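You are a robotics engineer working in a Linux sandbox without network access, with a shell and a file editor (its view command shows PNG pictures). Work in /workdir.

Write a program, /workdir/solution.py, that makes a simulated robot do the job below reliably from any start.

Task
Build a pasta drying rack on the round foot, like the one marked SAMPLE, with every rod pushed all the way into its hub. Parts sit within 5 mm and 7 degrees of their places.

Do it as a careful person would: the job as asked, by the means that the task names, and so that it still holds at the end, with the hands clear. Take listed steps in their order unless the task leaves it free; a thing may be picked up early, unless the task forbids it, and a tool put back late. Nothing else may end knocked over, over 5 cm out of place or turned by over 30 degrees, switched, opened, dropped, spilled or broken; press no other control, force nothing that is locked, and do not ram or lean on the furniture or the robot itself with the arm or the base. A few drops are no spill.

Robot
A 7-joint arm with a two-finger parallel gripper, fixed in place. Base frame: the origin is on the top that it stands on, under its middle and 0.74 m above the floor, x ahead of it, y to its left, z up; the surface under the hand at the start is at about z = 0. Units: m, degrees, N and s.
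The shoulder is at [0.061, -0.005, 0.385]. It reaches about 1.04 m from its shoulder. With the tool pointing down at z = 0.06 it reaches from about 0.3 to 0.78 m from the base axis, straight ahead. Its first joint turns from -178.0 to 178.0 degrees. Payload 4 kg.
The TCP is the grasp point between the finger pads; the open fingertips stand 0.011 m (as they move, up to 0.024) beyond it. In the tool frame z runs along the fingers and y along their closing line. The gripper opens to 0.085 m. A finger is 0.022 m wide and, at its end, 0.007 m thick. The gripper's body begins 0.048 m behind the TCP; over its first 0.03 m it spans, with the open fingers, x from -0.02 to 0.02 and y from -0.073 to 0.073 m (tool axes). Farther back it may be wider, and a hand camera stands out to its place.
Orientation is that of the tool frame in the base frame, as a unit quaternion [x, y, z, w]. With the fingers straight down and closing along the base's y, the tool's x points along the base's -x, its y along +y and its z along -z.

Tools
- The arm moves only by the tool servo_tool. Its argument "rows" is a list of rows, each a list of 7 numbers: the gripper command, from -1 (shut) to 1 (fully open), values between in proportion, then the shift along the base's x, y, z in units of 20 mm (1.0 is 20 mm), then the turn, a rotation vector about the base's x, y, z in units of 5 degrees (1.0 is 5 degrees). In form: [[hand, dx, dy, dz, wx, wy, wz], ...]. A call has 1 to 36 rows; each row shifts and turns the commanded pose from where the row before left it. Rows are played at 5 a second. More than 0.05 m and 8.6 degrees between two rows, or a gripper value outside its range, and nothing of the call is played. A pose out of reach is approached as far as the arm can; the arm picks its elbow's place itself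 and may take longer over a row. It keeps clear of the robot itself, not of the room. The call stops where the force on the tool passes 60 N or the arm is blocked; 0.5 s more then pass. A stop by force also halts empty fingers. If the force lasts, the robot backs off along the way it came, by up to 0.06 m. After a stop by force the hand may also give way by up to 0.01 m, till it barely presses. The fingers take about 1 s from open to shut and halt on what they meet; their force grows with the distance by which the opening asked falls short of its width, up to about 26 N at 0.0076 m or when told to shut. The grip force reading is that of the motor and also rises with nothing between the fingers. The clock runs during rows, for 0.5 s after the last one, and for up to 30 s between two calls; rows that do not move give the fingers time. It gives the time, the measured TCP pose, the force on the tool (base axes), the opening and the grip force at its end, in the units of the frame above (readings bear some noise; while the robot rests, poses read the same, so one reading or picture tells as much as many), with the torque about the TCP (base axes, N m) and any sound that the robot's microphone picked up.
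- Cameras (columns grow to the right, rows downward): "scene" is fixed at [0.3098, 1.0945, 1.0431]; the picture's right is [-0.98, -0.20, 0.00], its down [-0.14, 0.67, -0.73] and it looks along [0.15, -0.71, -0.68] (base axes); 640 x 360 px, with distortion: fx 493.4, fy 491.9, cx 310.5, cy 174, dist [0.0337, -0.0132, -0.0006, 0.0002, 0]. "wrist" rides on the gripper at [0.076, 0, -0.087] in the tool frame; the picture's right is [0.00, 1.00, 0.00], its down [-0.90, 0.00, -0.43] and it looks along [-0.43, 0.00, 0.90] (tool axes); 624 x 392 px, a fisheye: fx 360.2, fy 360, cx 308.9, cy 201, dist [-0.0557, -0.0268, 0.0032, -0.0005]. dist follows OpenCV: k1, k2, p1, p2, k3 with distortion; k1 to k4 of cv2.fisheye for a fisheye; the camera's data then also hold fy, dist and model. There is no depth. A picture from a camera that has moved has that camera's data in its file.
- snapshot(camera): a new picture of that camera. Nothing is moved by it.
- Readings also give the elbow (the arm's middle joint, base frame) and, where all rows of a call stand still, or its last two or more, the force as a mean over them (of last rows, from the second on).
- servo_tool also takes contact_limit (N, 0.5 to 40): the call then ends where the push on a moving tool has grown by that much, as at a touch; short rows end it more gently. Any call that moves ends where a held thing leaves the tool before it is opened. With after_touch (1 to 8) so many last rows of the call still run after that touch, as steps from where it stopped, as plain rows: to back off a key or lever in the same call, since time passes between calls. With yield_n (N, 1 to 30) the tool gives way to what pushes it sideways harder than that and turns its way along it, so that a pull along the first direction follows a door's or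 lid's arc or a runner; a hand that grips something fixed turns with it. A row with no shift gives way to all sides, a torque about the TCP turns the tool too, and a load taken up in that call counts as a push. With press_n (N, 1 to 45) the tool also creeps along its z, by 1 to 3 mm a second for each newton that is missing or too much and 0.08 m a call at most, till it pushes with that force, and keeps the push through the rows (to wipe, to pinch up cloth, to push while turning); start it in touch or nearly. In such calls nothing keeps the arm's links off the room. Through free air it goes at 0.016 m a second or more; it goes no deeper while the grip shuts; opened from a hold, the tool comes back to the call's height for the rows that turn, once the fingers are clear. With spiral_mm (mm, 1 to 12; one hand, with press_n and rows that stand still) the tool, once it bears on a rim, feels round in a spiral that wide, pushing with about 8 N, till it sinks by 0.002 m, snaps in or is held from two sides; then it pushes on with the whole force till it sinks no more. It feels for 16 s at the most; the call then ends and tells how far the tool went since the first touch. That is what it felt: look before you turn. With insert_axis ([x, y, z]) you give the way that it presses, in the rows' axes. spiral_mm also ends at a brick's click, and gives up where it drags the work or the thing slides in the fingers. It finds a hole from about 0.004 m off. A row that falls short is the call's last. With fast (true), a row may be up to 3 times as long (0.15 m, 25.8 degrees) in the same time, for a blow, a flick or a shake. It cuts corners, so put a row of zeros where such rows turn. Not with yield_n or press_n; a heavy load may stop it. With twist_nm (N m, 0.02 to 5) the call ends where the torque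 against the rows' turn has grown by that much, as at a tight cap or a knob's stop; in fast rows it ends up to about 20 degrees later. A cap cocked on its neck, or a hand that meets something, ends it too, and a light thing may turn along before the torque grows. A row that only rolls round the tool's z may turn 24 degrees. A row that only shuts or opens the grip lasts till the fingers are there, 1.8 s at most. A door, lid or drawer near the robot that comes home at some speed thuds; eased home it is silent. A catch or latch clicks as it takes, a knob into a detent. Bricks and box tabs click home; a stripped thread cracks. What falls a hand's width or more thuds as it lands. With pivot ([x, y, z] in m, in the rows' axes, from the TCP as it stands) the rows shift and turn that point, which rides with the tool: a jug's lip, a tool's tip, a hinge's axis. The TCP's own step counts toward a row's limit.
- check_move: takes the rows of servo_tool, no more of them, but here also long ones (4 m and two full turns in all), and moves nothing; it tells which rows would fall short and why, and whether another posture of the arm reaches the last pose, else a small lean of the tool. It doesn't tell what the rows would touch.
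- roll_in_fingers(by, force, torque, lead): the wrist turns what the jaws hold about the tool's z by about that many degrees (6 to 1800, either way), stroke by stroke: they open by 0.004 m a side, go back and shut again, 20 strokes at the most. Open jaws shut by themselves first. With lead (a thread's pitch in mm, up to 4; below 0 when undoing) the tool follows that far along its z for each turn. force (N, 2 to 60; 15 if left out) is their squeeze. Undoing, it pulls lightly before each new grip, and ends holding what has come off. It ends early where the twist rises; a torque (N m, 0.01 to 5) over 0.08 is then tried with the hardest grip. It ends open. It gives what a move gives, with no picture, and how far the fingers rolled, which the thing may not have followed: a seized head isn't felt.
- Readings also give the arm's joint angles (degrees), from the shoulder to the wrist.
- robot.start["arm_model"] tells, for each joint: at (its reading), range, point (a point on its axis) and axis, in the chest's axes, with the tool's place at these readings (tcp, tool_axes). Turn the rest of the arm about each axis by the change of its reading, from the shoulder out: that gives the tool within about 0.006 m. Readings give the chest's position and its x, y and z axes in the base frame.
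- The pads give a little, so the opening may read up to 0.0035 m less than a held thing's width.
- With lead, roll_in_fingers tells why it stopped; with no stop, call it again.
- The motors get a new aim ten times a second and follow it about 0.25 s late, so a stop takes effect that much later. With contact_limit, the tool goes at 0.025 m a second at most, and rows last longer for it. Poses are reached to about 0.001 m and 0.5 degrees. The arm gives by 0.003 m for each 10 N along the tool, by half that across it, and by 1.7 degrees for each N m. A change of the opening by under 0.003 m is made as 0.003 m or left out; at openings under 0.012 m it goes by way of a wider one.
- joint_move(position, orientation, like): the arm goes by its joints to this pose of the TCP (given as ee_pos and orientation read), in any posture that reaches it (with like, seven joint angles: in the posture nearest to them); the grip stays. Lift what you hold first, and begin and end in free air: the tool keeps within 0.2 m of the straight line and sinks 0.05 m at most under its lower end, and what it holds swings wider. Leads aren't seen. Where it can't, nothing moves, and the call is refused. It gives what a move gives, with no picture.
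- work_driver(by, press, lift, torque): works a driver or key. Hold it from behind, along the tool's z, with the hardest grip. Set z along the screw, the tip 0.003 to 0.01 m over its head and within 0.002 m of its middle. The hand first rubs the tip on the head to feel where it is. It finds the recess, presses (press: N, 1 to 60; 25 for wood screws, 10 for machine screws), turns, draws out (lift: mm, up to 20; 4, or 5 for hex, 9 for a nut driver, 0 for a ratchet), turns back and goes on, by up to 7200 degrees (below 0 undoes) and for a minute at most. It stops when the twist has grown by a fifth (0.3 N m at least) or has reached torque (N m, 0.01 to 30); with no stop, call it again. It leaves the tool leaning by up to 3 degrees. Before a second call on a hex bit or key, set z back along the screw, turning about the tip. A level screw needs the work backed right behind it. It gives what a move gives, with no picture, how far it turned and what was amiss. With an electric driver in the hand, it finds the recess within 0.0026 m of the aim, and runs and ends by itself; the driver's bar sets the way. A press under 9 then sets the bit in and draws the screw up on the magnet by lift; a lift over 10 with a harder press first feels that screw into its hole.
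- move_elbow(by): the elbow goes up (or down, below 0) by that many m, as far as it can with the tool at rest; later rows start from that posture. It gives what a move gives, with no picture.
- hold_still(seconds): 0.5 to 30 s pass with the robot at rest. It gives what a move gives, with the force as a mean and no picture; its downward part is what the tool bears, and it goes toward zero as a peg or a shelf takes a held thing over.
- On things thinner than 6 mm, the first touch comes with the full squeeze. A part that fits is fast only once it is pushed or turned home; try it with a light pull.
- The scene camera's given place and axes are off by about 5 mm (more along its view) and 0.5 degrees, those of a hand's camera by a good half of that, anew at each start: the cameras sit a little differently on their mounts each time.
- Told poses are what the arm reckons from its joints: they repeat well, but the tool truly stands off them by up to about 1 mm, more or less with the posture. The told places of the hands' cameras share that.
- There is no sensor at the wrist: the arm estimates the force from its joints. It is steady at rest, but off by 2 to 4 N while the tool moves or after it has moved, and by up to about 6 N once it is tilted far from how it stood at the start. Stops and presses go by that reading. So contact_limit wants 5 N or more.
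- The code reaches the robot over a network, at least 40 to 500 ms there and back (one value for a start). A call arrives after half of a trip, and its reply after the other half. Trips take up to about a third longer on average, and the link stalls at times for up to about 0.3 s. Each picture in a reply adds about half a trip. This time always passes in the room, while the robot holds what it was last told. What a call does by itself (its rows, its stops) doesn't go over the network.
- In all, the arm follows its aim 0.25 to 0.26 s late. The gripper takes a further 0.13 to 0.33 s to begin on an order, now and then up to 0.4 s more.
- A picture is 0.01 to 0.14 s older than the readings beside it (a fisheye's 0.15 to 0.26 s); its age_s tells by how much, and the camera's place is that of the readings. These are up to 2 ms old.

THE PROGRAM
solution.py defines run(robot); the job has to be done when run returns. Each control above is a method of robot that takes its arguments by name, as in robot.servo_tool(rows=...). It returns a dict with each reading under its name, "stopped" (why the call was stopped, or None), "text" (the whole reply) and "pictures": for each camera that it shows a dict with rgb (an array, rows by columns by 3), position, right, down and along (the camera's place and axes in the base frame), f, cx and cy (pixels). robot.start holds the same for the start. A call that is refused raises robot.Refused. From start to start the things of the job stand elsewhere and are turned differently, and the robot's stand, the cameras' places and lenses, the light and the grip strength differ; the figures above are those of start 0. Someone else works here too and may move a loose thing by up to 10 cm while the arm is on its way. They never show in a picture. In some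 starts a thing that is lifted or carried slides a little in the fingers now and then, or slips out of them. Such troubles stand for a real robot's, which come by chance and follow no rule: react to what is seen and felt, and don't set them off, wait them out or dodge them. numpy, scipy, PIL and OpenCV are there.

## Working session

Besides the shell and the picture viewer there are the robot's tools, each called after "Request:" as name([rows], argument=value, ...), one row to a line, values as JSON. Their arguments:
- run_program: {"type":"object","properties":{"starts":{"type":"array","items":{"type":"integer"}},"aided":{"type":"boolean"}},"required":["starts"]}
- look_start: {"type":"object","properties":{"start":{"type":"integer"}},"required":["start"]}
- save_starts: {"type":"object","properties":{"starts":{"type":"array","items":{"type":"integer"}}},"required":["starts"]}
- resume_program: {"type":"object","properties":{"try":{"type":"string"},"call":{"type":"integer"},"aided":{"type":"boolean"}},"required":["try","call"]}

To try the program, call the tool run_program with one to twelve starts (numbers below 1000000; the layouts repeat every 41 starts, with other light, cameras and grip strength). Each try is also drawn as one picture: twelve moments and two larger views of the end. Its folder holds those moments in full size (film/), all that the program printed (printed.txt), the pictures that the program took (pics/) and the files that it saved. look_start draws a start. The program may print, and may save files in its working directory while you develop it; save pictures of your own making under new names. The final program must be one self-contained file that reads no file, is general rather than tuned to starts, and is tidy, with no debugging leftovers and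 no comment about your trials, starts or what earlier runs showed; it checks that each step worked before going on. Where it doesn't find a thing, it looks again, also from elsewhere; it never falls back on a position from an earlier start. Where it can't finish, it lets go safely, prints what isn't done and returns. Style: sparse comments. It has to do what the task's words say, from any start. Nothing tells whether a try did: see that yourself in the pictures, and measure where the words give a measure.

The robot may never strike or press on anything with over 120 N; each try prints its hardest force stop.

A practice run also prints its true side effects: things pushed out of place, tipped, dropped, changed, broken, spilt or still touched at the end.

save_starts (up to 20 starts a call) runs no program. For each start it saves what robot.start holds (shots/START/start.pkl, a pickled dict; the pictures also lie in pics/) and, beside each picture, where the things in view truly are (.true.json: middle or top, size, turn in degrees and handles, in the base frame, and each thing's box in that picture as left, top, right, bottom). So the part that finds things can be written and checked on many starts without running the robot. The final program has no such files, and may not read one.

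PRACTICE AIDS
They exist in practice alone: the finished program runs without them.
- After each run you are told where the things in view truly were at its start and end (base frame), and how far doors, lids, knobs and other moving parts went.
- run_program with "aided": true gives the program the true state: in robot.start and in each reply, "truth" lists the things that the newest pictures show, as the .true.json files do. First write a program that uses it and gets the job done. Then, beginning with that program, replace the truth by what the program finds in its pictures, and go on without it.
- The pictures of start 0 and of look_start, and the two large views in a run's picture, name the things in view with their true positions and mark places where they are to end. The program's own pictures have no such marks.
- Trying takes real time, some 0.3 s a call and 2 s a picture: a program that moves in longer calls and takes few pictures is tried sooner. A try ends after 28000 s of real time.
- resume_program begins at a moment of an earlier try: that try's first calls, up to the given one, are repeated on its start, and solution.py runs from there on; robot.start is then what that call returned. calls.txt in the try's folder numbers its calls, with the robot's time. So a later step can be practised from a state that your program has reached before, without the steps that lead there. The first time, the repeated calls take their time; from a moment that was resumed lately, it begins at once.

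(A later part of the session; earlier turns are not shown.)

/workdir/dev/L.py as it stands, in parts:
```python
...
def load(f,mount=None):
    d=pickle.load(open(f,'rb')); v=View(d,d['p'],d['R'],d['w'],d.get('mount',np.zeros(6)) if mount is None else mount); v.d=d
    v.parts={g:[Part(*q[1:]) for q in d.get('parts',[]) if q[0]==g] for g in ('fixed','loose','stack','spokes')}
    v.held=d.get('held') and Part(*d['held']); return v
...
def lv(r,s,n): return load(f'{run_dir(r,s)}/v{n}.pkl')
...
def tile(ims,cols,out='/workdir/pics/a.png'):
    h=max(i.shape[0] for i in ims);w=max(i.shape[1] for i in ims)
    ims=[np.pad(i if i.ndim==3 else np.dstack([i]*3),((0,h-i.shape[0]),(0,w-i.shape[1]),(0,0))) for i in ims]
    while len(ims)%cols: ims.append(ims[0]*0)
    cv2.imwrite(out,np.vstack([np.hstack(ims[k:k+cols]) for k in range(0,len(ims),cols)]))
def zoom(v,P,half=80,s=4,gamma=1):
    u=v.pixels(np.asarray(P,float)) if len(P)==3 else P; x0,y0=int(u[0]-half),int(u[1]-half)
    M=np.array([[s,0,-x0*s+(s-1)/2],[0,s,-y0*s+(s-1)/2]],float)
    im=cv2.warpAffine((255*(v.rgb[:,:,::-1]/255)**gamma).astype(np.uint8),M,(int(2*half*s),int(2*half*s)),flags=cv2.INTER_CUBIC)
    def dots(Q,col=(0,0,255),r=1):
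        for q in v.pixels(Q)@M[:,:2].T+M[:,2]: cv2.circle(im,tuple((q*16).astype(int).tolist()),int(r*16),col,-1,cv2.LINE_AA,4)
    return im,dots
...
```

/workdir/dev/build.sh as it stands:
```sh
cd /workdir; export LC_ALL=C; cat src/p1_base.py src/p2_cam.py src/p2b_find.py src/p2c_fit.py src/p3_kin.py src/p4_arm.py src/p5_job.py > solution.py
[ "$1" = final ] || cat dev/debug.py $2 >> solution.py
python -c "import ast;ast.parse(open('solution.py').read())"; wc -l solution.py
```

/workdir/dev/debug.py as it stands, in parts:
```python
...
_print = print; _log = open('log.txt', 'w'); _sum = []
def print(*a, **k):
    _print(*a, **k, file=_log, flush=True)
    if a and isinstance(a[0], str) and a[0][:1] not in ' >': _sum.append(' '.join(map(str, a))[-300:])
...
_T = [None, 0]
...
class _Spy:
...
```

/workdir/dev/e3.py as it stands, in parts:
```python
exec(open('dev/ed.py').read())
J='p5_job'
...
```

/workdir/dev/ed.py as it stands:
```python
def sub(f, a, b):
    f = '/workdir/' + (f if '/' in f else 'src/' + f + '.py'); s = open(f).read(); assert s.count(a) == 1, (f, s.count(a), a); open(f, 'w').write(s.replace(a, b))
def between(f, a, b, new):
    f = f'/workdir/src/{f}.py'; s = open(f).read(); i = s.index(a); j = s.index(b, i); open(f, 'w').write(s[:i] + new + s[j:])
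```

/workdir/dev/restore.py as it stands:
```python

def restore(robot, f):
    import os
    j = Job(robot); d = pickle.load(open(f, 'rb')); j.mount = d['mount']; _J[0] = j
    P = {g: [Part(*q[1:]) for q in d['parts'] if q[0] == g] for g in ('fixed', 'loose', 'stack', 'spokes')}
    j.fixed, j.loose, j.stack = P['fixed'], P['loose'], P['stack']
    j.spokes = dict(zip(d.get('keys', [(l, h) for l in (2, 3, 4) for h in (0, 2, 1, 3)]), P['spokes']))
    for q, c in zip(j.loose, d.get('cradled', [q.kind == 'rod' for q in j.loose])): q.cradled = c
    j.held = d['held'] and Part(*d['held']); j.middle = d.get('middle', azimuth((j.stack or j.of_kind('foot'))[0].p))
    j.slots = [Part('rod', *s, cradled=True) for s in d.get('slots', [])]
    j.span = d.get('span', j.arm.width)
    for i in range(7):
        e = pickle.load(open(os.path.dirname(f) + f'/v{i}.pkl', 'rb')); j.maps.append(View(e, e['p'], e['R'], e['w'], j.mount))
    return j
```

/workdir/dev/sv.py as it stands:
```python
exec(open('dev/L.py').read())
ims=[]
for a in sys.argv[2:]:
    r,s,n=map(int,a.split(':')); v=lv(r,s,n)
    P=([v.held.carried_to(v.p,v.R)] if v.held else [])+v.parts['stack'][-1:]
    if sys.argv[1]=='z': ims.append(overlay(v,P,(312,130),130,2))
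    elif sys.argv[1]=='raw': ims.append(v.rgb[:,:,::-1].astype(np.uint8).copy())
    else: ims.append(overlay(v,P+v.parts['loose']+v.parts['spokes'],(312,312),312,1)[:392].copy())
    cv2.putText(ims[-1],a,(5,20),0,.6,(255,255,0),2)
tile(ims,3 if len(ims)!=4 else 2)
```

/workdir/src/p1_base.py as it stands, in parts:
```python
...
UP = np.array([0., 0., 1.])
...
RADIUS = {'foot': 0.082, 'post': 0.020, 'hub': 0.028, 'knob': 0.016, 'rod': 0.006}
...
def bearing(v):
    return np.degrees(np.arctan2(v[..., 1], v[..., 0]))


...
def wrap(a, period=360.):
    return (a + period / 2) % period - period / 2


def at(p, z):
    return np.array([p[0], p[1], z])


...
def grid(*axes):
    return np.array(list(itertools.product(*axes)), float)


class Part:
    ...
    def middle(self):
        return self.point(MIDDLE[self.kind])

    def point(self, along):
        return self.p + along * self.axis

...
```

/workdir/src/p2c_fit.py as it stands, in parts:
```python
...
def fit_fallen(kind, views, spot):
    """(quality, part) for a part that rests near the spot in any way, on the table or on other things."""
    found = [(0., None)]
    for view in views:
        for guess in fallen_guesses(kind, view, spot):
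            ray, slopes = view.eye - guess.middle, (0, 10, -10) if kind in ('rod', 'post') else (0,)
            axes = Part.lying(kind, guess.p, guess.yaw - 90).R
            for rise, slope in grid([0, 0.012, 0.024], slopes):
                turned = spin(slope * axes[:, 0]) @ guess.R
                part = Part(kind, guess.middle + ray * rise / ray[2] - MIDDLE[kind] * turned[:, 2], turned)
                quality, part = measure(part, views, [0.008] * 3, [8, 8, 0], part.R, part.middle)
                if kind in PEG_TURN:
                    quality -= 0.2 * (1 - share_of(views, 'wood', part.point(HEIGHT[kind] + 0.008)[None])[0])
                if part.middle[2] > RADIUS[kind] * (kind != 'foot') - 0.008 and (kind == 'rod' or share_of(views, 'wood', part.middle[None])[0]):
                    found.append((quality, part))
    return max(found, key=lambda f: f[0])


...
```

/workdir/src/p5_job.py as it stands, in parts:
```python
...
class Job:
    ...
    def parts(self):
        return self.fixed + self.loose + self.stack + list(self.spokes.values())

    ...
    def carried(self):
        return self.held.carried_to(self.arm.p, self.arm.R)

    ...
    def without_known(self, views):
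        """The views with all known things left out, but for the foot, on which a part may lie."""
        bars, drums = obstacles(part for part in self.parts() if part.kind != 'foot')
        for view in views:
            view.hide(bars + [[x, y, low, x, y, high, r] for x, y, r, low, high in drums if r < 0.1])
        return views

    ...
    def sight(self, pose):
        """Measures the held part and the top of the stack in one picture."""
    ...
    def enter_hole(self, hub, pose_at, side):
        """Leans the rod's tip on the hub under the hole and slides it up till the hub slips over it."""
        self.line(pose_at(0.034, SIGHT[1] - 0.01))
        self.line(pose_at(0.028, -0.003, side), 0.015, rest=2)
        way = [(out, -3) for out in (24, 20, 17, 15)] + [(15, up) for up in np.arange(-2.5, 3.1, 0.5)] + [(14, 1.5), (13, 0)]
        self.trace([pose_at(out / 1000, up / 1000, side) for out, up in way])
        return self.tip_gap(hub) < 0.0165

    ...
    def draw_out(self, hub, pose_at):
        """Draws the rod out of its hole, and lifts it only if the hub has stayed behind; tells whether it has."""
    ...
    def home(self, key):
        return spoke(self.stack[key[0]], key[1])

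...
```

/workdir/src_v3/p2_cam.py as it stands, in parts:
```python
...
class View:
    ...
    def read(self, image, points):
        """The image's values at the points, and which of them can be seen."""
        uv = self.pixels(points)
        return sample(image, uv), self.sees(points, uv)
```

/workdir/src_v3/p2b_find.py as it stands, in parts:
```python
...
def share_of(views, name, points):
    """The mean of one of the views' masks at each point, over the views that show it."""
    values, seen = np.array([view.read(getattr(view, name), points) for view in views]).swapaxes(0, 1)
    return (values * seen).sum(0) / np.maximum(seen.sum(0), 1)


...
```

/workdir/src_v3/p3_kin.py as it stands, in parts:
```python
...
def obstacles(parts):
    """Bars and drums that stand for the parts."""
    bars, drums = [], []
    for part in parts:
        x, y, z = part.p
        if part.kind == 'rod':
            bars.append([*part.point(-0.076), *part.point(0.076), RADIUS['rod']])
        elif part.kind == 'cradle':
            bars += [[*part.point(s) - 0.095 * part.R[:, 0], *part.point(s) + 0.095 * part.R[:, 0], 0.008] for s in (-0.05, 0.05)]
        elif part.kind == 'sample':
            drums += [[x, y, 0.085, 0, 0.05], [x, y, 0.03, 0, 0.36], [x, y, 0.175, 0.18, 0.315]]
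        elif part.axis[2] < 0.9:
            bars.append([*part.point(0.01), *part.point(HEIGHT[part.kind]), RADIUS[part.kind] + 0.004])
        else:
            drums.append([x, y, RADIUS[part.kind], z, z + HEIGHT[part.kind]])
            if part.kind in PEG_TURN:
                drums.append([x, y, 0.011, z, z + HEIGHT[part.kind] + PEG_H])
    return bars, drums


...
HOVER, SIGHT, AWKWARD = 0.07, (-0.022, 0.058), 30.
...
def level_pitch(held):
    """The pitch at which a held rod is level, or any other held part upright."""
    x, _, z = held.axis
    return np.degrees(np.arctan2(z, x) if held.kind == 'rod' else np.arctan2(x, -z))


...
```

```bash
cd /workdir && cat > /tmp/t.py <<'EOF'
exec(open('dev/L.py').read())
ims=[]
for n in (145,147,148,174,172,189):
    v=lv(38,17,n)
    im,dots=zoom(v,(312,312),312,1)
    bars,_=obstacles(v.parts['fixed'][1:])
    for b in bars: dots(np.linspace(b[:3],b[3:6],30))
    ims.append(im[:392].copy())
tile(ims,3)
EOF
python /tmp/t.py
```

```text
(no output)
```

View /workdir/pics/a.png

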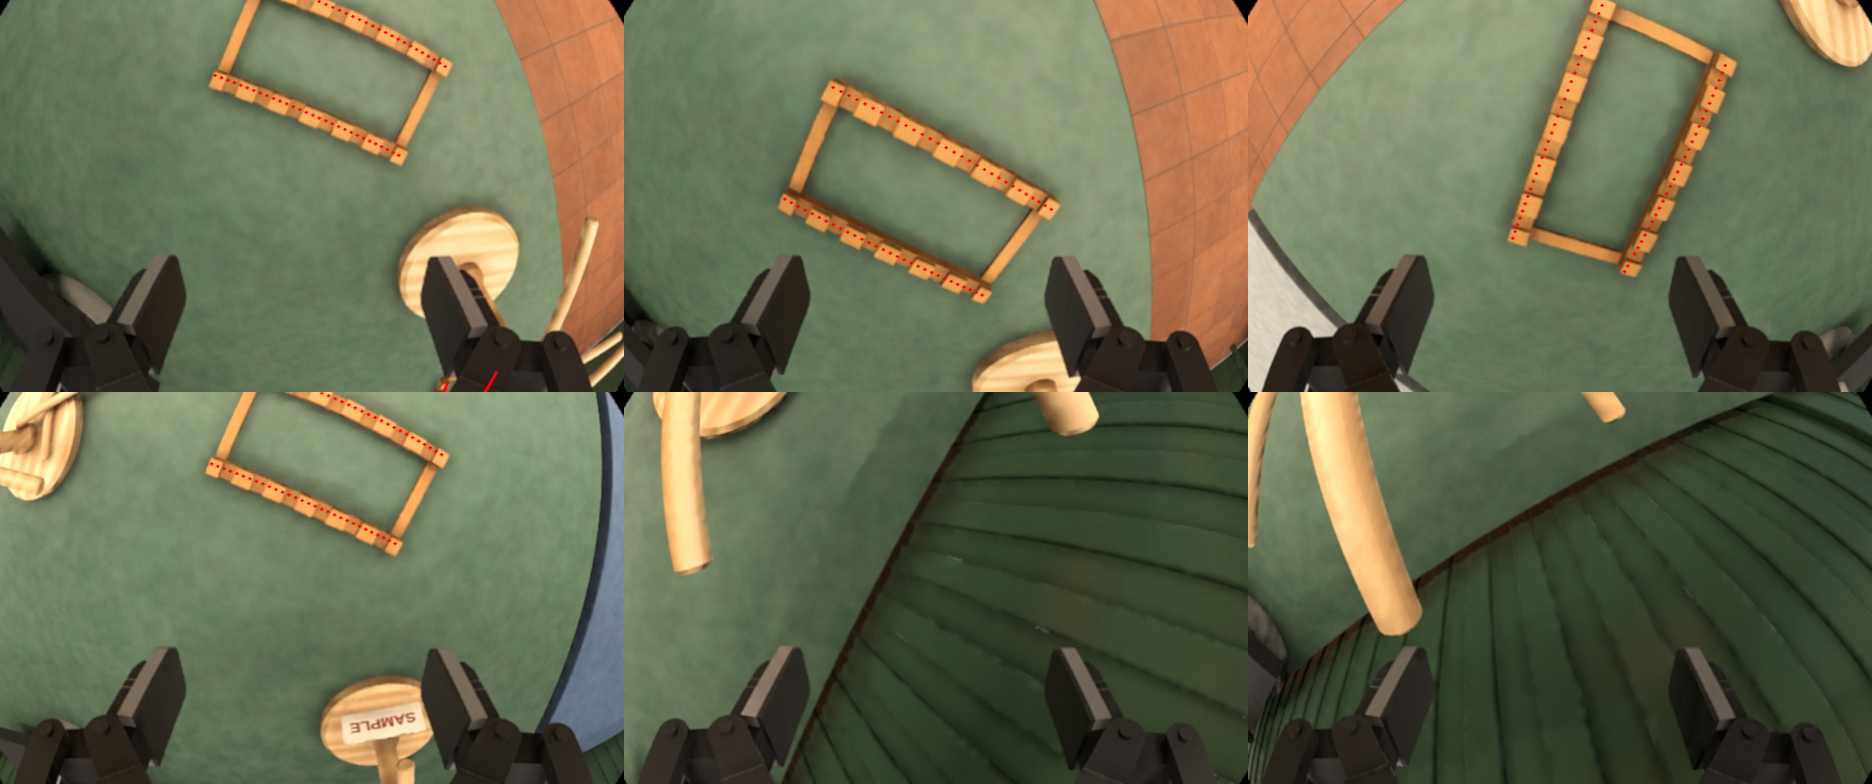

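```bash
cd /workdir && cat > /tmp/e.py <<'EOF'
exec(open('dev/ed.py').read())
sub('p3_kin',"""            bars += [[*part.point(s) - 0.095 * part.R[:, 0], *part.point(s) + 0.095 * part.R[:, 0], 0.008] for s in (-0.05, 0.05)]
""","""            rails = [part.point(s) - low * UP for s, low in grid([-0.05, 0.05], [0, 0.012])]
            bars += [[*rail - 0.095 * part.R[:, 0], *rail + 0.095 * part.R[:, 0], 0.008] for rail in rails]
""")
sub('p2c_fit',"""                if part.middle[2] > RADIUS[kind] * (kind != 'foot') - 0.008 and (kind == 'rod' or share_of(views, 'wood', part.middle[None])[0]):
""","""                core = part.middle + np.linspace(-0.07, 0.07, 15)[:, None] * part.axis * (kind == 'rod')
                if part.middle[2] > RADIUS[kind] * (kind != 'foot') - 0.008 and share_of(views, 'wood', core).mean() > 0.4:
""")
EOF
python /tmp/e.py; cat > /tmp/t.py <<'EOF'
exec(open('dev/L.py').read())
import re
for d in sorted(glob.glob('runs/03[0-8]_start*')):
  if not os.path.exists(d+'/log.txt'): continue
  for l in open(d+'/log.txt'):
    m=re.match(r'\s+fit_fallen (rod) \[v(\d+),v(\d+)\] \[(.*?)\] -> \[(.*?),(.*?)\]',l)
    if m:
        vs=[load(f'{d}/v{m.group(k)}.pkl') for k in (2,3)]
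        j=Job.__new__(Job); P=vs[0].parts; j.fixed,j.loose,j.stack,j.spokes=P['fixed'],P['loose'],P['stack'],dict(enumerate(P['spokes']))
        q,p=fit_fallen('rod',j.without_known(vs),np.array(m.group(4).split(),float))
        if abs(q-float(m.group(5)))>0.08: print(d,m.group(2),m.group(5),m.group(6),'=>',round(q,2),p and (p.p*1e3).round())
        else: print('same',end=' ')
EOF
timeout 560 python /tmp/t.py
```

```text
same same same same same same same same same same same same same same same same same same same same same same same same runs/032_start2 224 0.5500 rod[548.4 -74.1  16.8 => 0.64 [556. -69.  20.]
runs/032_start2 233 1.0000 rod[ 523.2 -489.7   27.6 => 0.0 None
runs/032_start2 235 0.9388 rod[ 489.4 -451.2    8.1 => 0.58 [ 581. -361.    2.]
same same same same runs/032_start2 252 0.6944 rod[553.6 -48.3  30.1 => 0.54 [557. -74.   4.]
same same same same same same same same same same same same same same same same same same same same runs/038_start17 143 0.2222 rod[ -31.2 -587.7   19.9 => 0.07 [-115. -603.   18.]
runs/038_start17 145 0.7959 rod[593.2  70.2  17.7 => 0.57 [532. 128.   4.]
runs/038_start17 147 0.9016 rod[513.4  16.6   3.1 => 0.61 [478. 101.   2.]
runs/038_start17 155 0.9474 rod[602.3  50.6  28.9 => 0.68 [532. 128.   3.]
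runs/038_start17 157 0.9048 rod[525.7  -3.9   5.4 => 0.56 [476.  99.   3.]
same same same same runs/038_start17 174 0.9630 rod[ 440.1 -613.6   19.6 => 0.68 [ 430. -618.    2.]
runs/038_start17 176 0.6735 rod[ 435.4 -621.3   17.1 => 0.53 [ 456. -584.   13.]
same same same 
```

```bash
cd /workdir && cat > /tmp/e.py <<'EOF'
exec(open('dev/ed.py').read())
sub('p3_kin',"""            rails = [part.point(s) - low * UP for s, low in grid([-0.05, 0.05], [0, 0.012])]
            bars += [[*rail - 0.095 * part.R[:, 0], *rail + 0.095 * part.R[:, 0], 0.008] for rail in rails]
""","""            top = part.p + grid([-0.095, 0.095], [0], [-0.05, 0.05]) @ part.R.T
            bars += [[*top[i], *top[i + 2], 0.008] for i in (0, 1)]
            bars += [[*at(top[i], 0.005), *at(top[j], 0.005), 0.007] for i, j in ((0, 1), (1, 3), (3, 2), (2, 0))]
""")
EOF
python /tmp/e.py; sed -i 's/03\[0-8\]_start\*/03[28]_start*/' /tmp/t.py; timeout 560 python /tmp/t.py; grep -n "^> add_rod\|tip_gap\|draw_out\|  m \[v" runs/038_start21/log.txt | awk '/add_rod \[2,3\]/{c=14} c&&c--' | head -30;  grep -n "^> add_rod\|tip_gap\|draw_out\|  m \[v" runs/038_start23/log.txt | awk '/add_rod \[4,1\]/{c=11} c&&c--' | head -30
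```

```text
same same same same same runs/032_start13 118 0.8023 rod[ 652.8 -290.4    1.9 => 0.47 [ 518. -158.    4.]
same same runs/032_start13 128 0.6415 rod[384.8  11.9  17.6 => 0.5 [ 531. -136.   20.]
same same same same same same same same same same same same same same same runs/032_start2 224 0.5500 rod[548.4 -74.1  16.8 => 0.64 [556. -69.  20.]
runs/032_start2 233 1.0000 rod[ 523.2 -489.7   27.6 => 0.0 None
runs/032_start2 235 0.9388 rod[ 489.4 -451.2    8.1 => 0.0 None
same same same same runs/032_start2 252 0.6944 rod[553.6 -48.3  30.1 => 0.54 [557. -74.   4.]
same same same same same same same same same same same same same same same same same same same same runs/038_start17 143 0.2222 rod[ -31.2 -587.7   19.9 => 0.07 [-115. -603.   18.]
runs/038_start17 145 0.7959 rod[593.2  70.2  17.7 => 0.44 [591.  57.  26.]
runs/038_start17 147 0.9016 rod[513.4  16.6   3.1 => 0.0 None
runs/038_start17 155 0.9474 rod[602.3  50.6  28.9 => 0.47 [587.  61.  26.]
runs/038_start17 157 0.9048 rod[525.7  -3.9   5.4 => 0.0 None
same same same same runs/038_start17 174 0.9630 rod[ 440.1 -613.6   19.6 => 0.74 [ 433. -613.    3.]
runs/038_start17 176 0.6735 rod[ 435.4 -621.3   17.1 => 0.48 [ 446. -596.   15.]
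same same same 131:> add_rod [2,3] t=474
132:      m [v76] q0.80 rod[725.5  -9.6  18. ]y60.3 d[-3.4 -0.6  0. ] tilt 0.3
135:      m [v77] q0.93 rod[718.1 -13.   93.5]y60.4 d[-1.9 -2.2  1.3] tilt 1.6
137:      m [v78] q1.00 rod[454.5 141.4 262.1]y19.0 d[-0.2 -0.   0.4] tilt 0.2
138:      m [v78] q1.00 rod[454.5 141.4 261.7]y19.0 d[-0.2 -0.1 -0. ] tilt 0.0
140:      m [v78] q0.92 hub[516.4 163.6 174.5]y-71.1 d[-0.2 -0.1 -0. ] tilt 0.0
144:      m [v80] q0.90 rod[669.3  19.1  79.6]y60.3 d[0.1 0.3 0.1] tilt 0.2
145:      m [v80] q0.93 rod[669.3  19.1  79.6]y60.3 d[0.1 0.3 0. ] tilt 0.1
150:      m [v81,v82] q0.89 hub[516.9 163.1 174.5]y-71.1 d[ 0.5 -0.5 -0. ] tilt 0.0
154:> add_rod [2,3] t=525
155:      m [v83] q0.99 rod[668.3  19.2  18. ]y60.4 d[-0.3 -0.5 -0. ] tilt 0.1
158:      m [v84] q0.91 rod[670.5  14.5  93.8]y60.6 d[0.1 0.5 0.9] tilt 1.3
159:      m [v84] q0.93 rod[670.4  14.7  93. ]y60.4 d[0.  0.6 0.1] tilt 0.0
161:      m [v85] q1.00 rod[454.6 142.  261.9]y18.8 d[-0.   0.1 -0. ] tilt 0.1
162:      m [v85] q1.00 rod[454.6 142.  261.9]y18.8 d[-0.   0.1 -0. ] tilt 0.1
164:      m [v85] q0.92 hub[516.6 163.8 174.5]y-71.1 d[-0.3  0.7 -0. ] tilt 0.0
165:      m [v86] q0.96 hub[521.8 165.3 174.5]y-71.1 d[5.2 1.5 0. ] tilt 0.0
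166:  tip_gap hub[516.6 163.8 174.5]y-71.1 -> 0.0185 
167:> draw_out hub[516.6 163.8 174.5]y-71.1 f t=557
168:      m [v87] q0.85 hub[516.  162.9 174.5]y-71.1 d[-0.6 -0.9  0. ] tilt 0.0
169:  tip_gap hub[516.6 163.8 174.5]y-71.1 0.6000 -> 0.0250 
170:      m [v88] q1.00 rod[454.  141.6 261.2]y18.8 d[-0.1 -0.   0.4] tilt 0.1
171:      m [v88] q1.00 rod[454.  141.6 260.8]y18.8 d[-0.1 -0.  -0. ] tilt 0.0
420:> add_rod [4,1] t=1229
421:      m [v153] q0.83 rod[ 368.1 -652.2   18. ]y10.4 d[-3.5  3.1 -0. ] tilt 1.6
424:      m [v154] q0.91 rod[ 362.  -649.3   92.7]y10.0 d[-1.5 -0.3 -0.6] tilt 2.7
426:      m [v155] q0.95 rod[ 396.2 -297.6  352.8]y49.9 d[-0.  -0.  -0.5] tilt 1.2
427:      m [v155] q1.00 rod[ 396.2 -297.6  353.3]y50.0 d[-0.  0.  0.] tilt 0.1
429:      m [v155] q0.92 hub[ 439.1 -246.8  266.5]y140.1 d[ 0.1 -0.5  0. ] tilt 0.0
433:      m [v157] q0.84 rod[ 336.9 -495.7   80.1]y10.7 d[0.1 0.1 0.5] tilt 0.0
434:      m [v157] q0.84 rod[ 336.9 -495.7   79.5]y10.7 d[0.1 0.1 0. ] tilt 0.0
439:      m [v158,v159] q0.79 hub[ 439.1 -246.6  266.5]y140.1 d[ 0.   0.2 -0. ] tilt 0.0
450:> add_rod [4,1] t=1284
452:      m [v160] q0.91 rod[ 337.2 -494.6   18. ]y10.4 d[ 0.6  1.5 -0. ] tilt 0.2
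455:      m [v161] q0.98 rod[ 339.6 -493.9   93.6]y-169.8 d[-0.5 -0.3  0.5] tilt 0.5
456:      m [v161] q0.98 rod[ 339.6 -493.9   93.2]y-169.8 d[-0.5 -0.3  0.1] tilt 0.1
459:      m [v162] q0.80 rod[ 397.  -297.   354.4]y50.1 d[ 0.5  0.7 -0.2] tilt 1.8
460:      m [v162] q0.90 rod[ 397.  -297.2  354.6]y50.1 d[0.4 0.6 0.1] tilt 0.1
462:      m [v162] q0.92 hub[ 439.2 -246.8  266.5]y140.1 d[ 0.1 -0.2  0. ] tilt 0.0
463:      m [v163] q0.79 hub[ 444.  -242.1  266.5]y140.1 d[4.7 4.7 0. ] tilt 0.0
464:  tip_gap hub[ 439.2 -246.8  266.5]y140.1 -> 0.0201 
465:> draw_out hub[ 439.2 -246.8  266.5]y140.1 f t=1326
466:      m [v164] q0.80 hub[ 439.4 -246.4  266.5]y140.1 d[ 0.2  0.4 -0. ] tilt 0.0
533:> add_rod [4,1] t=1491
535:      m [v187] q0.96 rod[395.9 168.   18. ]y1.8 d[-5.9  2.1  0. ] tilt 1.2
538:      m [v188] q0.98 rod[398.7 168.6  93.4]y1.8 d[-0.4  0.2 -0.1] tilt 1.2
539:      m [v188] q0.92 rod[399.2 168.6  93.5]y1.9 d[0.1 0.2 0. ] tilt 0.1
541:      m [v189] q0.98 rod[ 396.8 -296.9  352.8]y49.9 d[-0.3 -0.4 -0.3] tilt 0.8
542:      m [v189] q1.00 rod[ 397.1 -296.6  353.1]y49.9 d[ 0. -0.  0.] tilt 0.1
544:      m [v189] q0.82 hub[ 440.  -245.8  266.5]y140.1 d[ 0.3  0.  -0. ] tilt 0.0
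545:      m [v190] q1.00 hub[ 439.9 -245.9  266.5]y140.1 d[-0.1 -0.1 -0. ] tilt 0.0
546:  tip_gap hub[ 440.  -245.8  266.5]y140.1 -> 0.0130 
547:      m [v191] q1.00 hub[ 441.2 -243.9  266.5]y140.1 d[ 1.2  1.9 -0. ] tilt 0.0
```

```bash
cd /workdir && grep -n "fit_fallen\|^Set\|^  pick rod.*\[[0-9 .-]* [0-9]\.[0-9]\]y" runs/032_start13/log.txt | cut -c1-150 | head -30; python dev/sv.py o 32:13:118 32:13:119 32:13:128 32:13:129
```

```text
139:Setback: the hub slipped out of the fingers.
184:Setback: a rod did not go into its hole.
194:Setback: the rack was not found again.
239:Setback: a rod did not go into its hole.
263:Setback: the rack is not where it was.
287:    fit_fallen rod [v116,v117] [ 0.5941 -0.2266  0.    ] -> [0.4656,rod[ 655.2 -162.9    8.6]y142.8] (array([-0.79,  0.6 , -0.1 ]), '')
288:    fit_fallen rod [v118,v119] [ 0.6552 -0.1629  0.    ] -> [0.8023,rod[ 652.8 -290.4    1.9]y57.5] (array([0.54, 0.84, 0.08]), '')
291:    fit_fallen rod [v120,v121] [ 0.4874 -0.0866  0.    ] -> [0.4545,rod[ 623.5 -128.1   10.7]y52.2] (array([ 0.61,  0.79, -0.08]), '')
295:Setback: the arm did not get where it should.
305:    fit_fallen rod [v126,v127] [ 0.4707 -0.21    0.    ] -> [0.5263,rod[423.5 -98.8  16.2]y37.8] (array([0.77, 0.6 , 0.23]), '')
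306:    fit_fallen rod [v128,v129] [ 0.4235 -0.0988  0.    ] -> [0.6415,rod[384.8  11.9  17.6]y120.4] (array([-0.51,  0.86,  0.04]), '')
309:    fit_fallen rod [v130,v131] [ 0.6107 -0.1033  0.    ] -> [0.4286,rod[ 603.1 -141.6   10.9]y129.1] (array([-0.63,  0.77,  0.14]), '')
310:    fit_fallen rod [v132,v133] [ 0.6031 -0.1416  0.    ] -> [0.6190,rod[473.3 -92.7   7.9]y146.9] (array([-0.84,  0.55,  0.06]), '')
322:Setback: the rack is not where it was.
331:Setback: the rack was not found again.
```

View /workdir/pics/a.png

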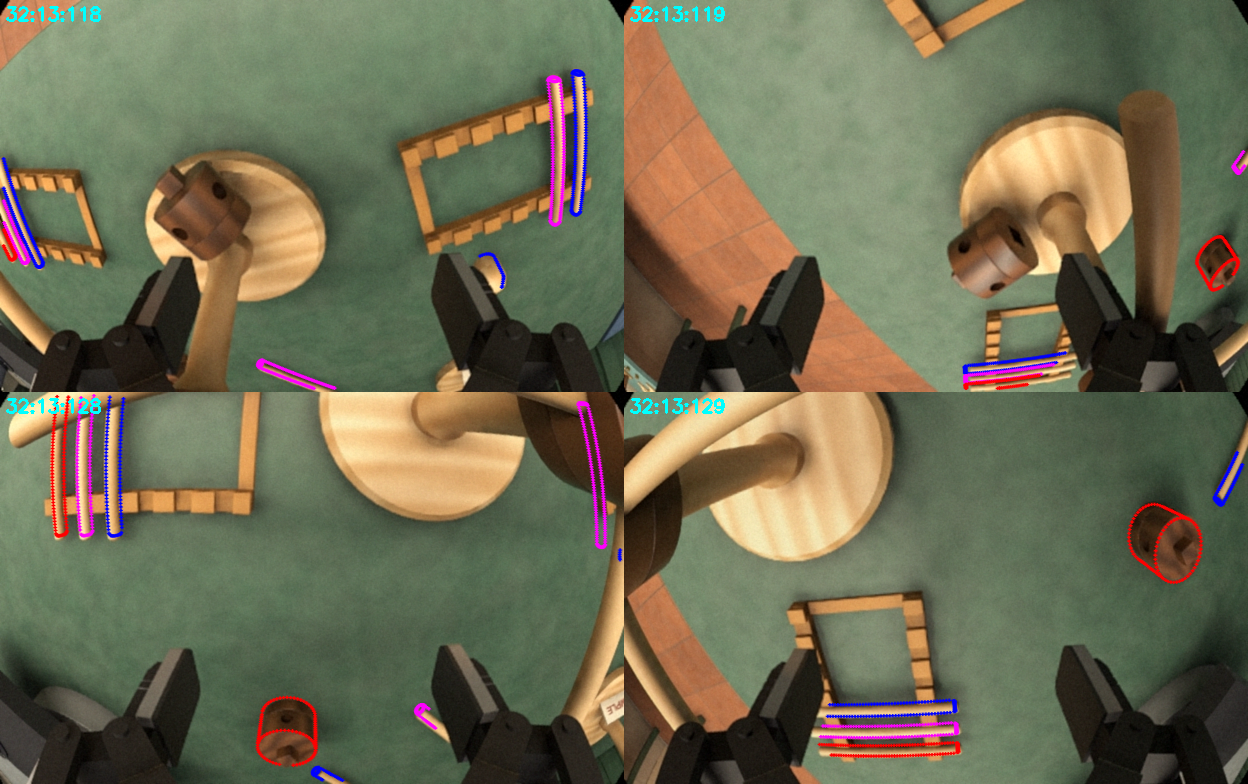

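```bash
cd /workdir && cat > /tmp/t.py <<'EOF'
import re,pickle
for d in ('038_start21','038_start23','037_start4','038_start22'):
    L=open(f'runs/{d}/log.txt').read().split('\n')
    for i,l in enumerate(L):
        if l.startswith('> draw_out'):
            n=int(re.search(r'\[v(\d+)',L[i-2]).group(1))-1
            print(d,n,pickle.load(open(f'runs/{d}/v{n}.pkl','rb'))['call'],L[i-3].strip(),'|',L[i-2].strip())
EOF
python /tmp/t.py
```

```text
038_start21 85 277 m [v85] q0.92 hub[516.6 163.8 174.5]y-71.1 d[-0.3  0.7 -0. ] tilt 0.0 | m [v86] q0.96 hub[521.8 165.3 174.5]y-71.1 d[5.2 1.5 0. ] tilt 0.0
038_start21 88 288 m [v88] q0.92 hub[515.9 163.6 174.5]y-71.1 d[-0.8 -0.2 -0. ] tilt 0.0 | m [v89] q0.70 hub[522.  166.6 174.5]y-71.1 d[6.1 2.9 0. ] tilt 0.0
038_start21 91 299 m [v91] q0.92 hub[522.4 167.4 174.5]y-71.1 d[6.5 3.7 0. ] tilt 0.0 | m [v92] q0.65 hub[529.3 169.4 174.5]y-71.1 d[ 6.9  2.  -0. ] tilt 0.0
038_start23 162 622 m [v162] q0.92 hub[ 439.2 -246.8  266.5]y140.1 d[ 0.1 -0.2  0. ] tilt 0.0 | m [v163] q0.79 hub[ 444.  -242.1  266.5]y140.1 d[4.7 4.7 0. ] tilt 0.0
038_start23 165 633 m [v165] q0.90 hub[ 439.2 -246.7  266.5]y140.1 d[0.  0.1 0. ] tilt 0.0 | m [v166] q0.96 hub[ 444.6 -240.1  266.5]y140.1 d[ 5.4  6.6 -0. ] tilt 0.0
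038_start23 168 644 m [v168] q0.90 hub[ 440.5 -245.3  266.5]y140.1 d[1.2 1.4 0. ] tilt 0.0 | m [v169] q0.96 hub[ 445.8 -239.5  266.5]y140.1 d[ 5.4  5.8 -0. ] tilt 0.0
037_start4 78 315 m [v78] q0.90 hub[486.4 166.8 220.5]y69.3 d[-0.8 -0.3 -0. ] tilt 0.0 | m [v79] q1.00 hub[480.6 168.2 220.5]y69.3 d[-5.8  1.3  0. ] tilt 0.0
037_start4 81 326 m [v81] q0.86 hub[486.7 166.7 220.5]y69.3 d[ 0.3 -0.1  0. ] tilt 0.0 | m [v82] q0.92 hub[481.4 168.7 220.5]y69.3 d[-5.3  2.   0. ] tilt 0.0
038_start22 55 200 m [v55] q0.86 hub[564.4 211.3 174.5]y53.6 d[-0.1  0.2 -0. ] tilt 0.0 | m [v56] q0.52 hub[560.2 214.4 174.5]y53.6 d[-4.1  3.1 -0. ] tilt 0.0
038_start22 58 211 m [v58] q0.88 hub[565.2 210.7 174.5]y53.6 d[ 0.9 -0.6 -0. ] tilt 0.0 | m [v59] q0.79 hub[560.1 213.5 174.5]y53.6 d[-5.2  2.9  0. ] tilt 0.0
038_start22 77 291 m [v77] q0.77 hub[565.6 210.9 220.5]y83.7 d[ 0.1 -0.1 -0. ] tilt 0.0 | m [v78] q1.00 hub[565.9 216.3 220.5]y83.7 d[0.3 5.5 0. ] tilt 0.0
038_start22 86 325 m [v86] q0.90 hub[565.  210.5 220.5]y83.7 d[ 0.  -0.1 -0. ] tilt 0.0 | m [v87] q0.98 hub[570.4 210.1 220.5]y83.7 d[ 5.4 -0.4  0. ] tilt 0.0
```

```bash
cd /workdir && cat > dev/x.py <<'EOF'
exec(open('/workdir/dev/restore.py').read())
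def run(robot):
  try:
    S = {'038_start21/v85': (2, 3), '038_start23/v162': (4, 1), '037_start4/v78': (3, 3), '038_start22/v55': (2, 3)}
    f = min(S, key=lambda f: np.linalg.norm(pickle.load(open(f'/workdir/runs/{f}.pkl', 'rb'))['p'] - robot.start['ee_pos']))
    j = restore(_Spy(robot), f'/workdir/runs/{f}.pkl'); a = j.arm; hub = j.stack[-1]
    base = functools.partial(j.rod_pose, S[f], [a.pose[3], level_pitch(j.held), round(a.pose[5])])
    j.sight(base(*SIGHT)); held = j.held
    def tr():
        T = _T[0]; c = j.carried(); h = j.home(S[f])
        r = min([t for t in T if 'rod' in t['name']], key=lambda t: np.linalg.norm(t['centre'] - c.p))
        u = min([t for t in T if 'hub' in t['name']], key=lambda t: np.linalg.norm(t['centre'] - hub.middle))
        return f"rod{((r['centre'] - c.p) @ h.R * 1e3).round(1)} t{r.get('tilt')} y{wrap(r['yaw'] - bearing(h.axis), 90):.0f} hub{((u['centre'] - hub.p) @ h.R * 1e3).round(1)} t{u.get('tilt')} y{wrap(u['yaw'] - hub.yaw, 90):.1f}"
    for side, rise in ((0, 0), (1, 0), (-1, 0), (0, 2.5), (0, -2.5), (2, 0), (-2, 0), (0, 0)):
        pose_at = lambda out, up=0., s=0., dip=0.: base(out, up + rise / 1e3, s + side / 1e3, dip)
        j.sight(base(*SIGHT)); j.held = held; t0 = tr()
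        ok = j.enter_hole(hub, pose_at, 0); t1 = tr()
        j.draw_out(hub, base)
        print(f'e {side} {rise} {ok}', t0, '=>', t1)
  except Exception: print(traceback.format_exc()[-900:])
  _print('\n'.join(_sum))
EOF
bash dev/build.sh dbg dev/x.py
```

```text
1926 solution.py
```

Request:
resume_program(try="038_start21", call=277, aided=true)

```text
start 21: the program ran to its end; ended at 745 s after 94 calls; force stops 0; side effects: dryer rod2 is still touched; picture: runs/039_start21/film.png
truly, at the start (base frame, m): round rack foot middle [0.458, 0.135, 0.02], turned 20.0 degrees; rack post middle [0.556, -0.076, 0.083], turned 9.0 degrees; rack hub middle [0.569, 0.294, 0.031], turned -22.0 degrees; drying rod middle [0.777, -0.043, 0.018], turned 150.0 degrees; drying rod middle [0.751, -0.028, 0.018], turned 150.0 degrees; drying rod middle [0.723, -0.012, 0.018], turned 150.0 degrees; drying rod middle [0.695, 0.004, 0.018], turned 150.0 degrees; rack hub middle [0.284, 0.541, 0.031], turned 79.0 degrees; drying rod middle [0.667, 0.02, 0.018], turned 150.0 degrees; drying rod middle [0.639, 0.036, 0.018], turned 150.0 degrees; drying rod middle [0.235, 0.356, 0.018], turned 122.0 degrees; drying rod middle [0.218, 0.383, 0.018], turned 122.0 degrees; rack hub middle [0.51, 0.38, 0.031], turned 27.0 degrees; drying rod middle [0.201, 0.41, 0.018], turned 122.0 degrees; drying rod middle [0.184, 0.437, 0.018], turned 122.0 degrees; drying rod middle [0.167, 0.464, 0.018], turned 122.0 degrees
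truly, at the end (base frame, m): round rack foot middle [0.518, 0.163, 0.02], turned 20.0 degrees; rack post middle [0.518, 0.163, 0.107], turned -70.0 degrees; rack hub middle [0.518, 0.163, 0.205], turned -161.0 degrees; drying rod middle [0.778, -0.044, 0.018], turned 150.0 degrees; drying rod middle [0.752, -0.029, 0.018], turned 150.0 degrees; drying rod middle [0.397, 0.12, 0.251], turned 109.0 degrees; drying rod middle [0.601, 0.191, 0.2], turned -70.0 degrees; rack hub middle [0.284, 0.541, 0.031], turned 79.0 degrees; drying rod middle [0.492, 0.247, 0.2], turned 17.0 degrees; drying rod middle [0.546, 0.079, 0.2], turned -161.0 degrees; drying rod middle [0.235, 0.356, 0.018], turned 122.0 degrees; drying rod middle [0.218, 0.383, 0.018], turned 122.0 degrees; rack hub middle [0.51, 0.38, 0.031], turned 27.0 degrees; drying rod middle [0.201, 0.41, 0.018], turned 122.0 degrees; drying rod middle [0.184, 0.437, 0.018], turned 122.0 degrees; drying rod middle [0.167, 0.464, 0.018], turned 122.0 degrees
e 0 0 False rod[ 0.1 -0.5 -0.5] t90 y0 hub[-0.6 30.5 -0.8] t0 y0.1 => rod[-0.2 -0.7 -0.1] t90 y0 hub[-0.7 30.5  5.5] t2 y0.1
e 1 0 False rod[-1.  -0.4 -0.7] t90 y0 hub[ 0.4 30.5 -1. ] t2 y0.1 => rod[-0.4 -0.1 -0.1] t90 y0 hub[-1.3 32.5  6.9] t5 y0.1
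e -1 0 False rod[ 0.  -0.2  0.1] t90 y0 hub[ 0.2 30.5 -0.5] t2 y0.1 => rod[-0.3 -0.9 -0.2] t90 y0 hub[-0.2 32.5  6.8] t4 y0.1
e 0 2.5 True rod[-0.5 -0.2 -0.4] t91 y0 hub[-0.1 30.5 -0.1] t0 y1.1 => rod[-0.1 -0.7 -0.6] t91 y0 hub[ 0.2 31.5  2.2] t4 y1.1
e 0 -2.5 True rod[-0.6 -0.9 -1. ] t91 y0 hub[-0.1 30.5 -0.2] t0 y1.1 => rod[-0.6 -0.6 -0.9] t92 y0 hub[-0.1 30.5 -0.2] t0 y1.1
e 2 0 False rod[-0.4 -0.2 -0.2] t91 y0 hub[-0.9 30.5 -0.4] t0 y1.1 => rod[ 0.  -0.3 -0.9] t91 y0 hub[-0.6 30.5  5. ] t2 y0.1
e -2 0 False rod[-0.1 -1.2 -0.1] t91 y0 hub[ 0.1 30.5  0. ] t0 y1.1 => rod[-1.1 -0.3 -0.2] t91 y0 hub[-0.9 30.5  2.9] t1 y1.1
e 0 0 False rod[-0.1 -0.4 -0. ] t91 y0 hub[ 0.3 30.5 -0.1] t0 y0.1 => rod[-0.9 -0.9 -0.4] t91 y0 hub[ 0.6 30.5  5.2] t2 y0.1
```

Request:
resume_program(try="038_start23", call=622, aided=true)

```text
start 23: the program ran to its end; ended at 1530 s after 96 calls; force stops 0; side effects: dryer rod0 is still touched; picture: runs/040_start23/film.png
truly, at the start (base frame, m): round rack foot middle [0.439, -0.248, 0.02], turned 80.0 degrees; rack post middle [0.51, -0.385, 0.083], turned -93.0 degrees; rack hub middle [0.513, -0.097, 0.031], turned -17.0 degrees; drying rod middle [0.366, -0.651, 0.018], turned 101.0 degrees; drying rod middle [0.36, -0.621, 0.018], turned 101.0 degrees; drying rod middle [0.354, -0.59, 0.018], turned 101.0 degrees; drying rod middle [0.349, -0.558, 0.018], turned 101.0 degrees; rack hub middle [0.285, -0.242, 0.031], turned -61.0 degrees; drying rod middle [0.343, -0.527, 0.018], turned 101.0 degrees; drying rod middle [0.337, -0.495, 0.018], turned 101.0 degrees; drying rod middle [0.401, 0.004, 0.018], turned 92.0 degrees; drying rod middle [0.4, 0.036, 0.018], turned 92.0 degrees; rack hub middle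 [0.253, 0.154, 0.031], turned -28.0 degrees; drying rod middle [0.399, 0.068, 0.018], turned 92.0 degrees; drying rod middle [0.398, 0.1, 0.018], turned 92.0 degrees; drying rod middle [0.397, 0.132, 0.018], turned 92.0 degrees
truly, at the end (base frame, m): round rack foot middle [0.439, -0.248, 0.02], turned 80.0 degrees; rack post middle [0.439, -0.248, 0.107], turned -99.0 degrees; rack hub middle [0.359, -0.351, 0.033], turned 78.0 degrees; drying rod middle [0.373, -0.326, 0.34], turned -39.0 degrees; drying rod middle [0.41, -0.15, 0.059], turned 70.0 degrees; drying rod middle [0.135, -0.427, 0.006], turned -78.0 degrees; drying rod middle [0.243, -0.268, 0.018], turned -179.0 degrees; rack hub middle [0.479, -0.205, 0.052], turned 139.0 degrees; drying rod middle [0.271, -0.472, 0.006], turned 176.0 degrees; drying rod middle [0.274, -0.329, 0.019], turned 77.0 degrees; drying rod middle [0.375, -0.263, 0.031], turned 170.0 degrees; drying rod middle [0.458, -0.387, 0.016], turned -119.0 degrees; rack hub middle [0.25, -0.358, 0.03], turned 0.0 degrees; drying rod middle [0.334, -0.447, 0.019], turned 165.0 degrees; drying rod middle [0.483, -0.35, 0.006], turned -52.0 degrees; drying rod middle [0.545, -0.265, 0.036], turned 28.0 degrees
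e 0 0 False rod[-0.1 -3.4  0.2] t84 y1 hub[ 0.1 30.5 -0.3] t0 y0.9 => rod[-0.8 -3.6  0. ] t84 y1 hub[-0.6 30.5  6.8] t2 y0.9
e 1 0 False rod[-0.1 -3.4  0.5] t84 y2 hub[-0.1 30.5 -0.1] t0 y0.9 => rod[-0.1 -3.2  0.2] t84 y1 hub[-0.8 30.5  6.9] t1 y0.9
e -1 0 False rod[-0.2 -3.4  0. ] t84 y1 hub[ 0.1 30.5 -0.4] t0 y0.9 => rod[-0.6 -3.1 -0.1] t84 y1 hub[-0.5 30.5  6.6] t2 y0.9
e 0 2.5 False rod[-0.1 -3.3  0.2] t84 y1 hub[-0.3 30.5 -1.3] t1 y0.9 => rod[-0.4 -2.8  0.7] t84 y1 hub[-1.1 30.5  7.2] t3 y0.9
e 0 -2.5 False rod[-0.5 -3.   0.5] t84 y1 hub[-1.  30.5 -0.4] t3 y0.9 => rod[-0.4 -3.6  0.3] t84 y1 hub[-0.  30.5  3.9] t4 y-0.1
e 2 0 True rod[-0.5 -3.4  0.5] t84 y1 hub[  -6.7 -214.5   39.3] t90 y-1.1 => rod[-0.4 -3.6  0.4] t85 y1 hub[  -3.9 -214.5   39.6] t90 y-1.1
e -2 0 False rod[-0.4 -3.2  0.2] t84 y1 hub[  -3.7 -214.5   35.8] t90 y-1.1 => rod[-0.2 -3.2  0.2] t84 y1 hub[  -3.7 -214.5   35.8] t90 y-1.1
e 0 0 False rod[ 0.2 -3.6  0.3] t85 y1 hub[  -3.4 -214.5   33.1] t90 y-1.1 => rod[-0.  -3.7  0.4] t85 y1 hub[  -3.4 -214.5   33.1] t90 y-1.1
```

Request:
resume_program(try="038_start22", call=200, aided=true)

```text
start 22: the program ran to its end; ended at 534 s after 90 calls; force stops 0; side effects: dryer rod2 is still touched; picture: runs/041_start22/film.png
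truly, at the start (base frame, m): round rack foot middle [0.603, 0.212, 0.02], turned -132.0 degrees; rack post middle [0.75, 0.189, 0.083], turned -141.0 degrees; rack hub middle [0.433, 0.28, 0.031], turned -120.0 degrees; drying rod middle [0.774, -0.026, 0.018], turned 129.0 degrees; drying rod middle [0.755, -0.003, 0.018], turned 129.0 degrees; drying rod middle [0.735, 0.022, 0.018], turned 129.0 degrees; drying rod middle [0.714, 0.047, 0.018], turned 129.0 degrees; rack hub middle [0.465, 0.394, 0.031], turned -15.0 degrees; drying rod middle [0.694, 0.072, 0.018], turned 129.0 degrees; drying rod middle [0.674, 0.096, 0.018], turned 129.0 degrees; drying rod middle [0.288, 0.324, 0.018], turned 136.0 degrees; drying rod middle [0.265, 0.346, 0.018], turned 136.0 degrees; rack hub middle [0.154, 0.612, 0.031], turned 43.0 degrees; drying rod middle [0.242, 0.368, 0.018], turned 136.0 degrees; drying rod middle [0.219, 0.39, 0.018], turned 136.0 degrees; drying rod middle [0.195, 0.412, 0.018], turned 136.0 degrees
truly, at the end (base frame, m): round rack foot middle [0.565, 0.21, 0.02], turned -126.0 degrees; rack post middle [0.565, 0.211, 0.107], turned -126.0 degrees; rack hub middle [0.566, 0.21, 0.205], turned -126.0 degrees; drying rod middle [0.774, -0.026, 0.018], turned 129.0 degrees; drying rod middle [0.755, -0.003, 0.018], turned 129.0 degrees; drying rod middle [0.669, 0.136, 0.251], turned -126.0 degrees; drying rod middle [0.496, 0.265, 0.2], turned 52.0 degrees; rack hub middle [0.465, 0.394, 0.031], turned -15.0 degrees; drying rod middle [0.512, 0.14, 0.2], turned 143.0 degrees; drying rod middle [0.617, 0.282, 0.2], turned -35.0 degrees; drying rod middle [0.288, 0.324, 0.018], turned 136.0 degrees; drying rod middle [0.265, 0.346, 0.018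], turned 136.0 degrees; rack hub middle [0.154, 0.612, 0.031], turned 43.0 degrees; drying rod middle [0.242, 0.368, 0.018], turned 136.0 degrees; drying rod middle [0.219, 0.39, 0.018], turned 136.0 degrees; drying rod middle [0.195, 0.412, 0.018], turned 136.0 degrees
e 0 0 True rod[ 0.1 -0.6 -0.2] t90 y0 hub[-0.2 30.5 -0.8] t0 y-0.6 => rod[-0.3 -0.4 -0.2] t90 y-1 hub[-0.  30.5 -2.2] t0 y0.4
e 1 0 True rod[-0.6  0.1 -0.6] t90 y-1 hub[-0.1 30.5 -0.9] t0 y0.4 => rod[ 0.   0.1 -1.1] t90 y-1 hub[ 0.5 30.5 -0.1] t0 y-0.6
e -1 0 True rod[ 0.1  0.1 -1. ] t90 y-1 hub[-0.1 30.5 -1. ] t0 y0.4 => rod[ 0.1 -0.7  0.2] t90 y-1 hub[-0.8 30.5  3.2] t1 y0.4
e 0 2.5 True rod[-0.1 -0.7 -0.6] t90 y-1 hub[-0.  30.5 -1.1] t0 y0.4 => rod[-0.7 -0.4 -0.6] t90 y-1 hub[-0.2 30.5  0.3] t3 y0.4
e 0 -2.5 False rod[ 0.  -0.2 -0.1] t90 y-1 hub[ 0.  30.5 -1.2] t0 y0.4 => rod[-0.  -0.1 -0.2] t90 y-1 hub[-1.  30.5  5.8] t2 y0.4
e 2 0 True rod[-0.1  0.2 -1. ] t90 y0 hub[ 0.8 30.5 -0.5] t0 y0.4 => rod[-0.2 -0.7 -0.4] t90 y-1 hub[ 0.8 30.5 -0.5] t0 y-0.6
e -2 0 True rod[ 0.1 -0.2 -0.8] t90 y0 hub[ 0.3 30.5 -1.1] t0 y0.4 => rod[ 0.4 -0.9 -0. ] t90 y0 hub[-1.  30.5  2.3] t1 y0.4
e 0 0 False rod[-0.4  0.1 -0.5] t90 y-1 hub[-0.5 30.5 -0.4] t0 y0.4 => rod[-0.2 -0.   0.3] t90 y0 hub[ 0.  30.5  5.4] t2 y0.4
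```

Request:
resume_program(try="037_start4", call=315, aided=true)

```text
start 4: the program ran to its end; ended at 663 s after 90 calls; force stops 0; side effects: dryer rod3 is still touched; picture: runs/042_start4/film.png
truly, at the start (base frame, m): round rack foot middle [0.488, 0.166, 0.02], turned -51.0 degrees; rack post middle [0.523, -0.032, 0.083], turned -163.0 degrees; rack hub middle [0.608, 0.277, 0.031], turned -141.0 degrees; drying rod middle [0.689, -0.213, 0.018], turned 131.0 degrees; drying rod middle [0.669, -0.19, 0.018], turned 131.0 degrees; drying rod middle [0.648, -0.166, 0.018], turned 131.0 degrees; drying rod middle [0.627, -0.142, 0.018], turned 131.0 degrees; rack hub middle [0.207, 0.417, 0.031], turned 49.0 degrees; drying rod middle [0.606, -0.118, 0.018], turned 131.0 degrees; drying rod middle [0.585, -0.094, 0.018], turned 131.0 degrees; drying rod middle [0.423, 0.345, 0.018], turned 122.0 degrees; drying rod middle [0.406, 0.372, 0.018], turned 122.0 degrees; rack hub middle [0.285, 0.139, 0.031], turned -19.0 degrees; drying rod middle [0.389, 0.399, 0.018], turned 122.0 degrees; drying rod middle [0.372, 0.427, 0.018], turned 122.0 degrees; drying rod middle [0.356, 0.454, 0.018], turned 122.0 degrees
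truly, at the end (base frame, m): round rack foot middle [0.487, 0.166, 0.02], turned -51.0 degrees; rack post middle [0.487, 0.166, 0.107], turned -141.0 degrees; rack hub middle [0.487, 0.166, 0.205], turned -141.0 degrees; drying rod middle [0.69, -0.214, 0.018], turned 131.0 degrees; drying rod middle [0.67, -0.191, 0.018], turned 131.0 degrees; drying rod middle [0.649, -0.167, 0.018], turned 131.0 degrees; drying rod middle [0.607, 0.121, 0.297], turned -111.0 degrees; rack hub middle [0.207, 0.417, 0.031], turned 49.0 degrees; drying rod middle [0.454, 0.085, 0.246], turned 157.0 degrees; drying rod middle [0.541, 0.096, 0.2], turned -142.0 degrees; drying rod middle [0.556, 0.222, 0.2], turned -51.0 degrees; drying rod middle [0.417, 0.113, 0.2], turned 126.0 degrees; rack hub middle [0.487, 0.167, 0.251], turned -21.0 degrees; drying rod middle [0.434, 0.237, 0.2], turned 36.0 degrees; drying rod middle [0.523, 0.248, 0.246], turned -25.0 degrees; drying rod middle [0.406, 0.199, 0.246], turned 68.0 degrees
e 0 0 False rod[ 0.5 -0.4 -0.6] t90 y-0 hub[-0.4 30.5 -0.3] t0 y-0.3 => rod[ 0.1 -0.5 -0.8] t90 y-0 hub[ 0.8 30.5  5.7] t2 y-0.3
e 1 0 True rod[ 0.2  0.1 -1.2] t90 y-0 hub[ 0.7 30.5 -0.7] t0 y-0.3 => rod[ 0.4 -0.6 -1.3] t90 y-0 hub[ 0.7 30.5 -0.7] t0 y-0.3
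e -1 0 False rod[ 0.  -0.4 -0.6] t90 y-0 hub[-0.2 30.5 -1. ] t0 y-0.3 => rod[-0.5 -0.7 -0.8] t90 y-0 hub[-0.3 30.5  4.3] t1 y-0.3
e 0 2.5 True rod[ 0.3 -0.5 -1.2] t90 y-0 hub[ 0.3 30.5 -0.5] t0 y-0.3 => rod[ 0.4 -0.8 -1. ] t90 y-0 hub[-0.3 30.5  0.7] t2 y-0.3
e 0 -2.5 False rod[ 0.7 -0.1 -0.6] t90 y-0 hub[ 0.4 30.5 -0.6] t0 y-0.3 => rod[ 0.5 -1.9 -0.7] t91 y-0 hub[-0.3 30.5  6.1] t2 y-0.3
e 2 0 False rod[-0.1 -0.2 -1.3] t91 y-0 hub[ 0.4 30.5 -0.5] t0 y-0.3 => rod[ 0.3 -0.1 -0.6] t91 y-0 hub[-0.  30.5  3.9] t1 y-0.3
e -2 0 False rod[ 0.2 -0.3 -1.1] t91 y-0 hub[ 0.5 30.5 -0.9] t0 y-0.3 => rod[-0.  -0.9 -0.5] t91 y-0 hub[-1.2 30.5  3. ] t1 y-0.3
e 0 0 True rod[-0.1 -0.  -1.3] t91 y-0 hub[-0.3 30.5 -0.3] t0 y-0.3 => rod[-0.1 -0.  -1.4] t91 y-0 hub[-0.3 30.5 -0.3] t0 y-0.3
```

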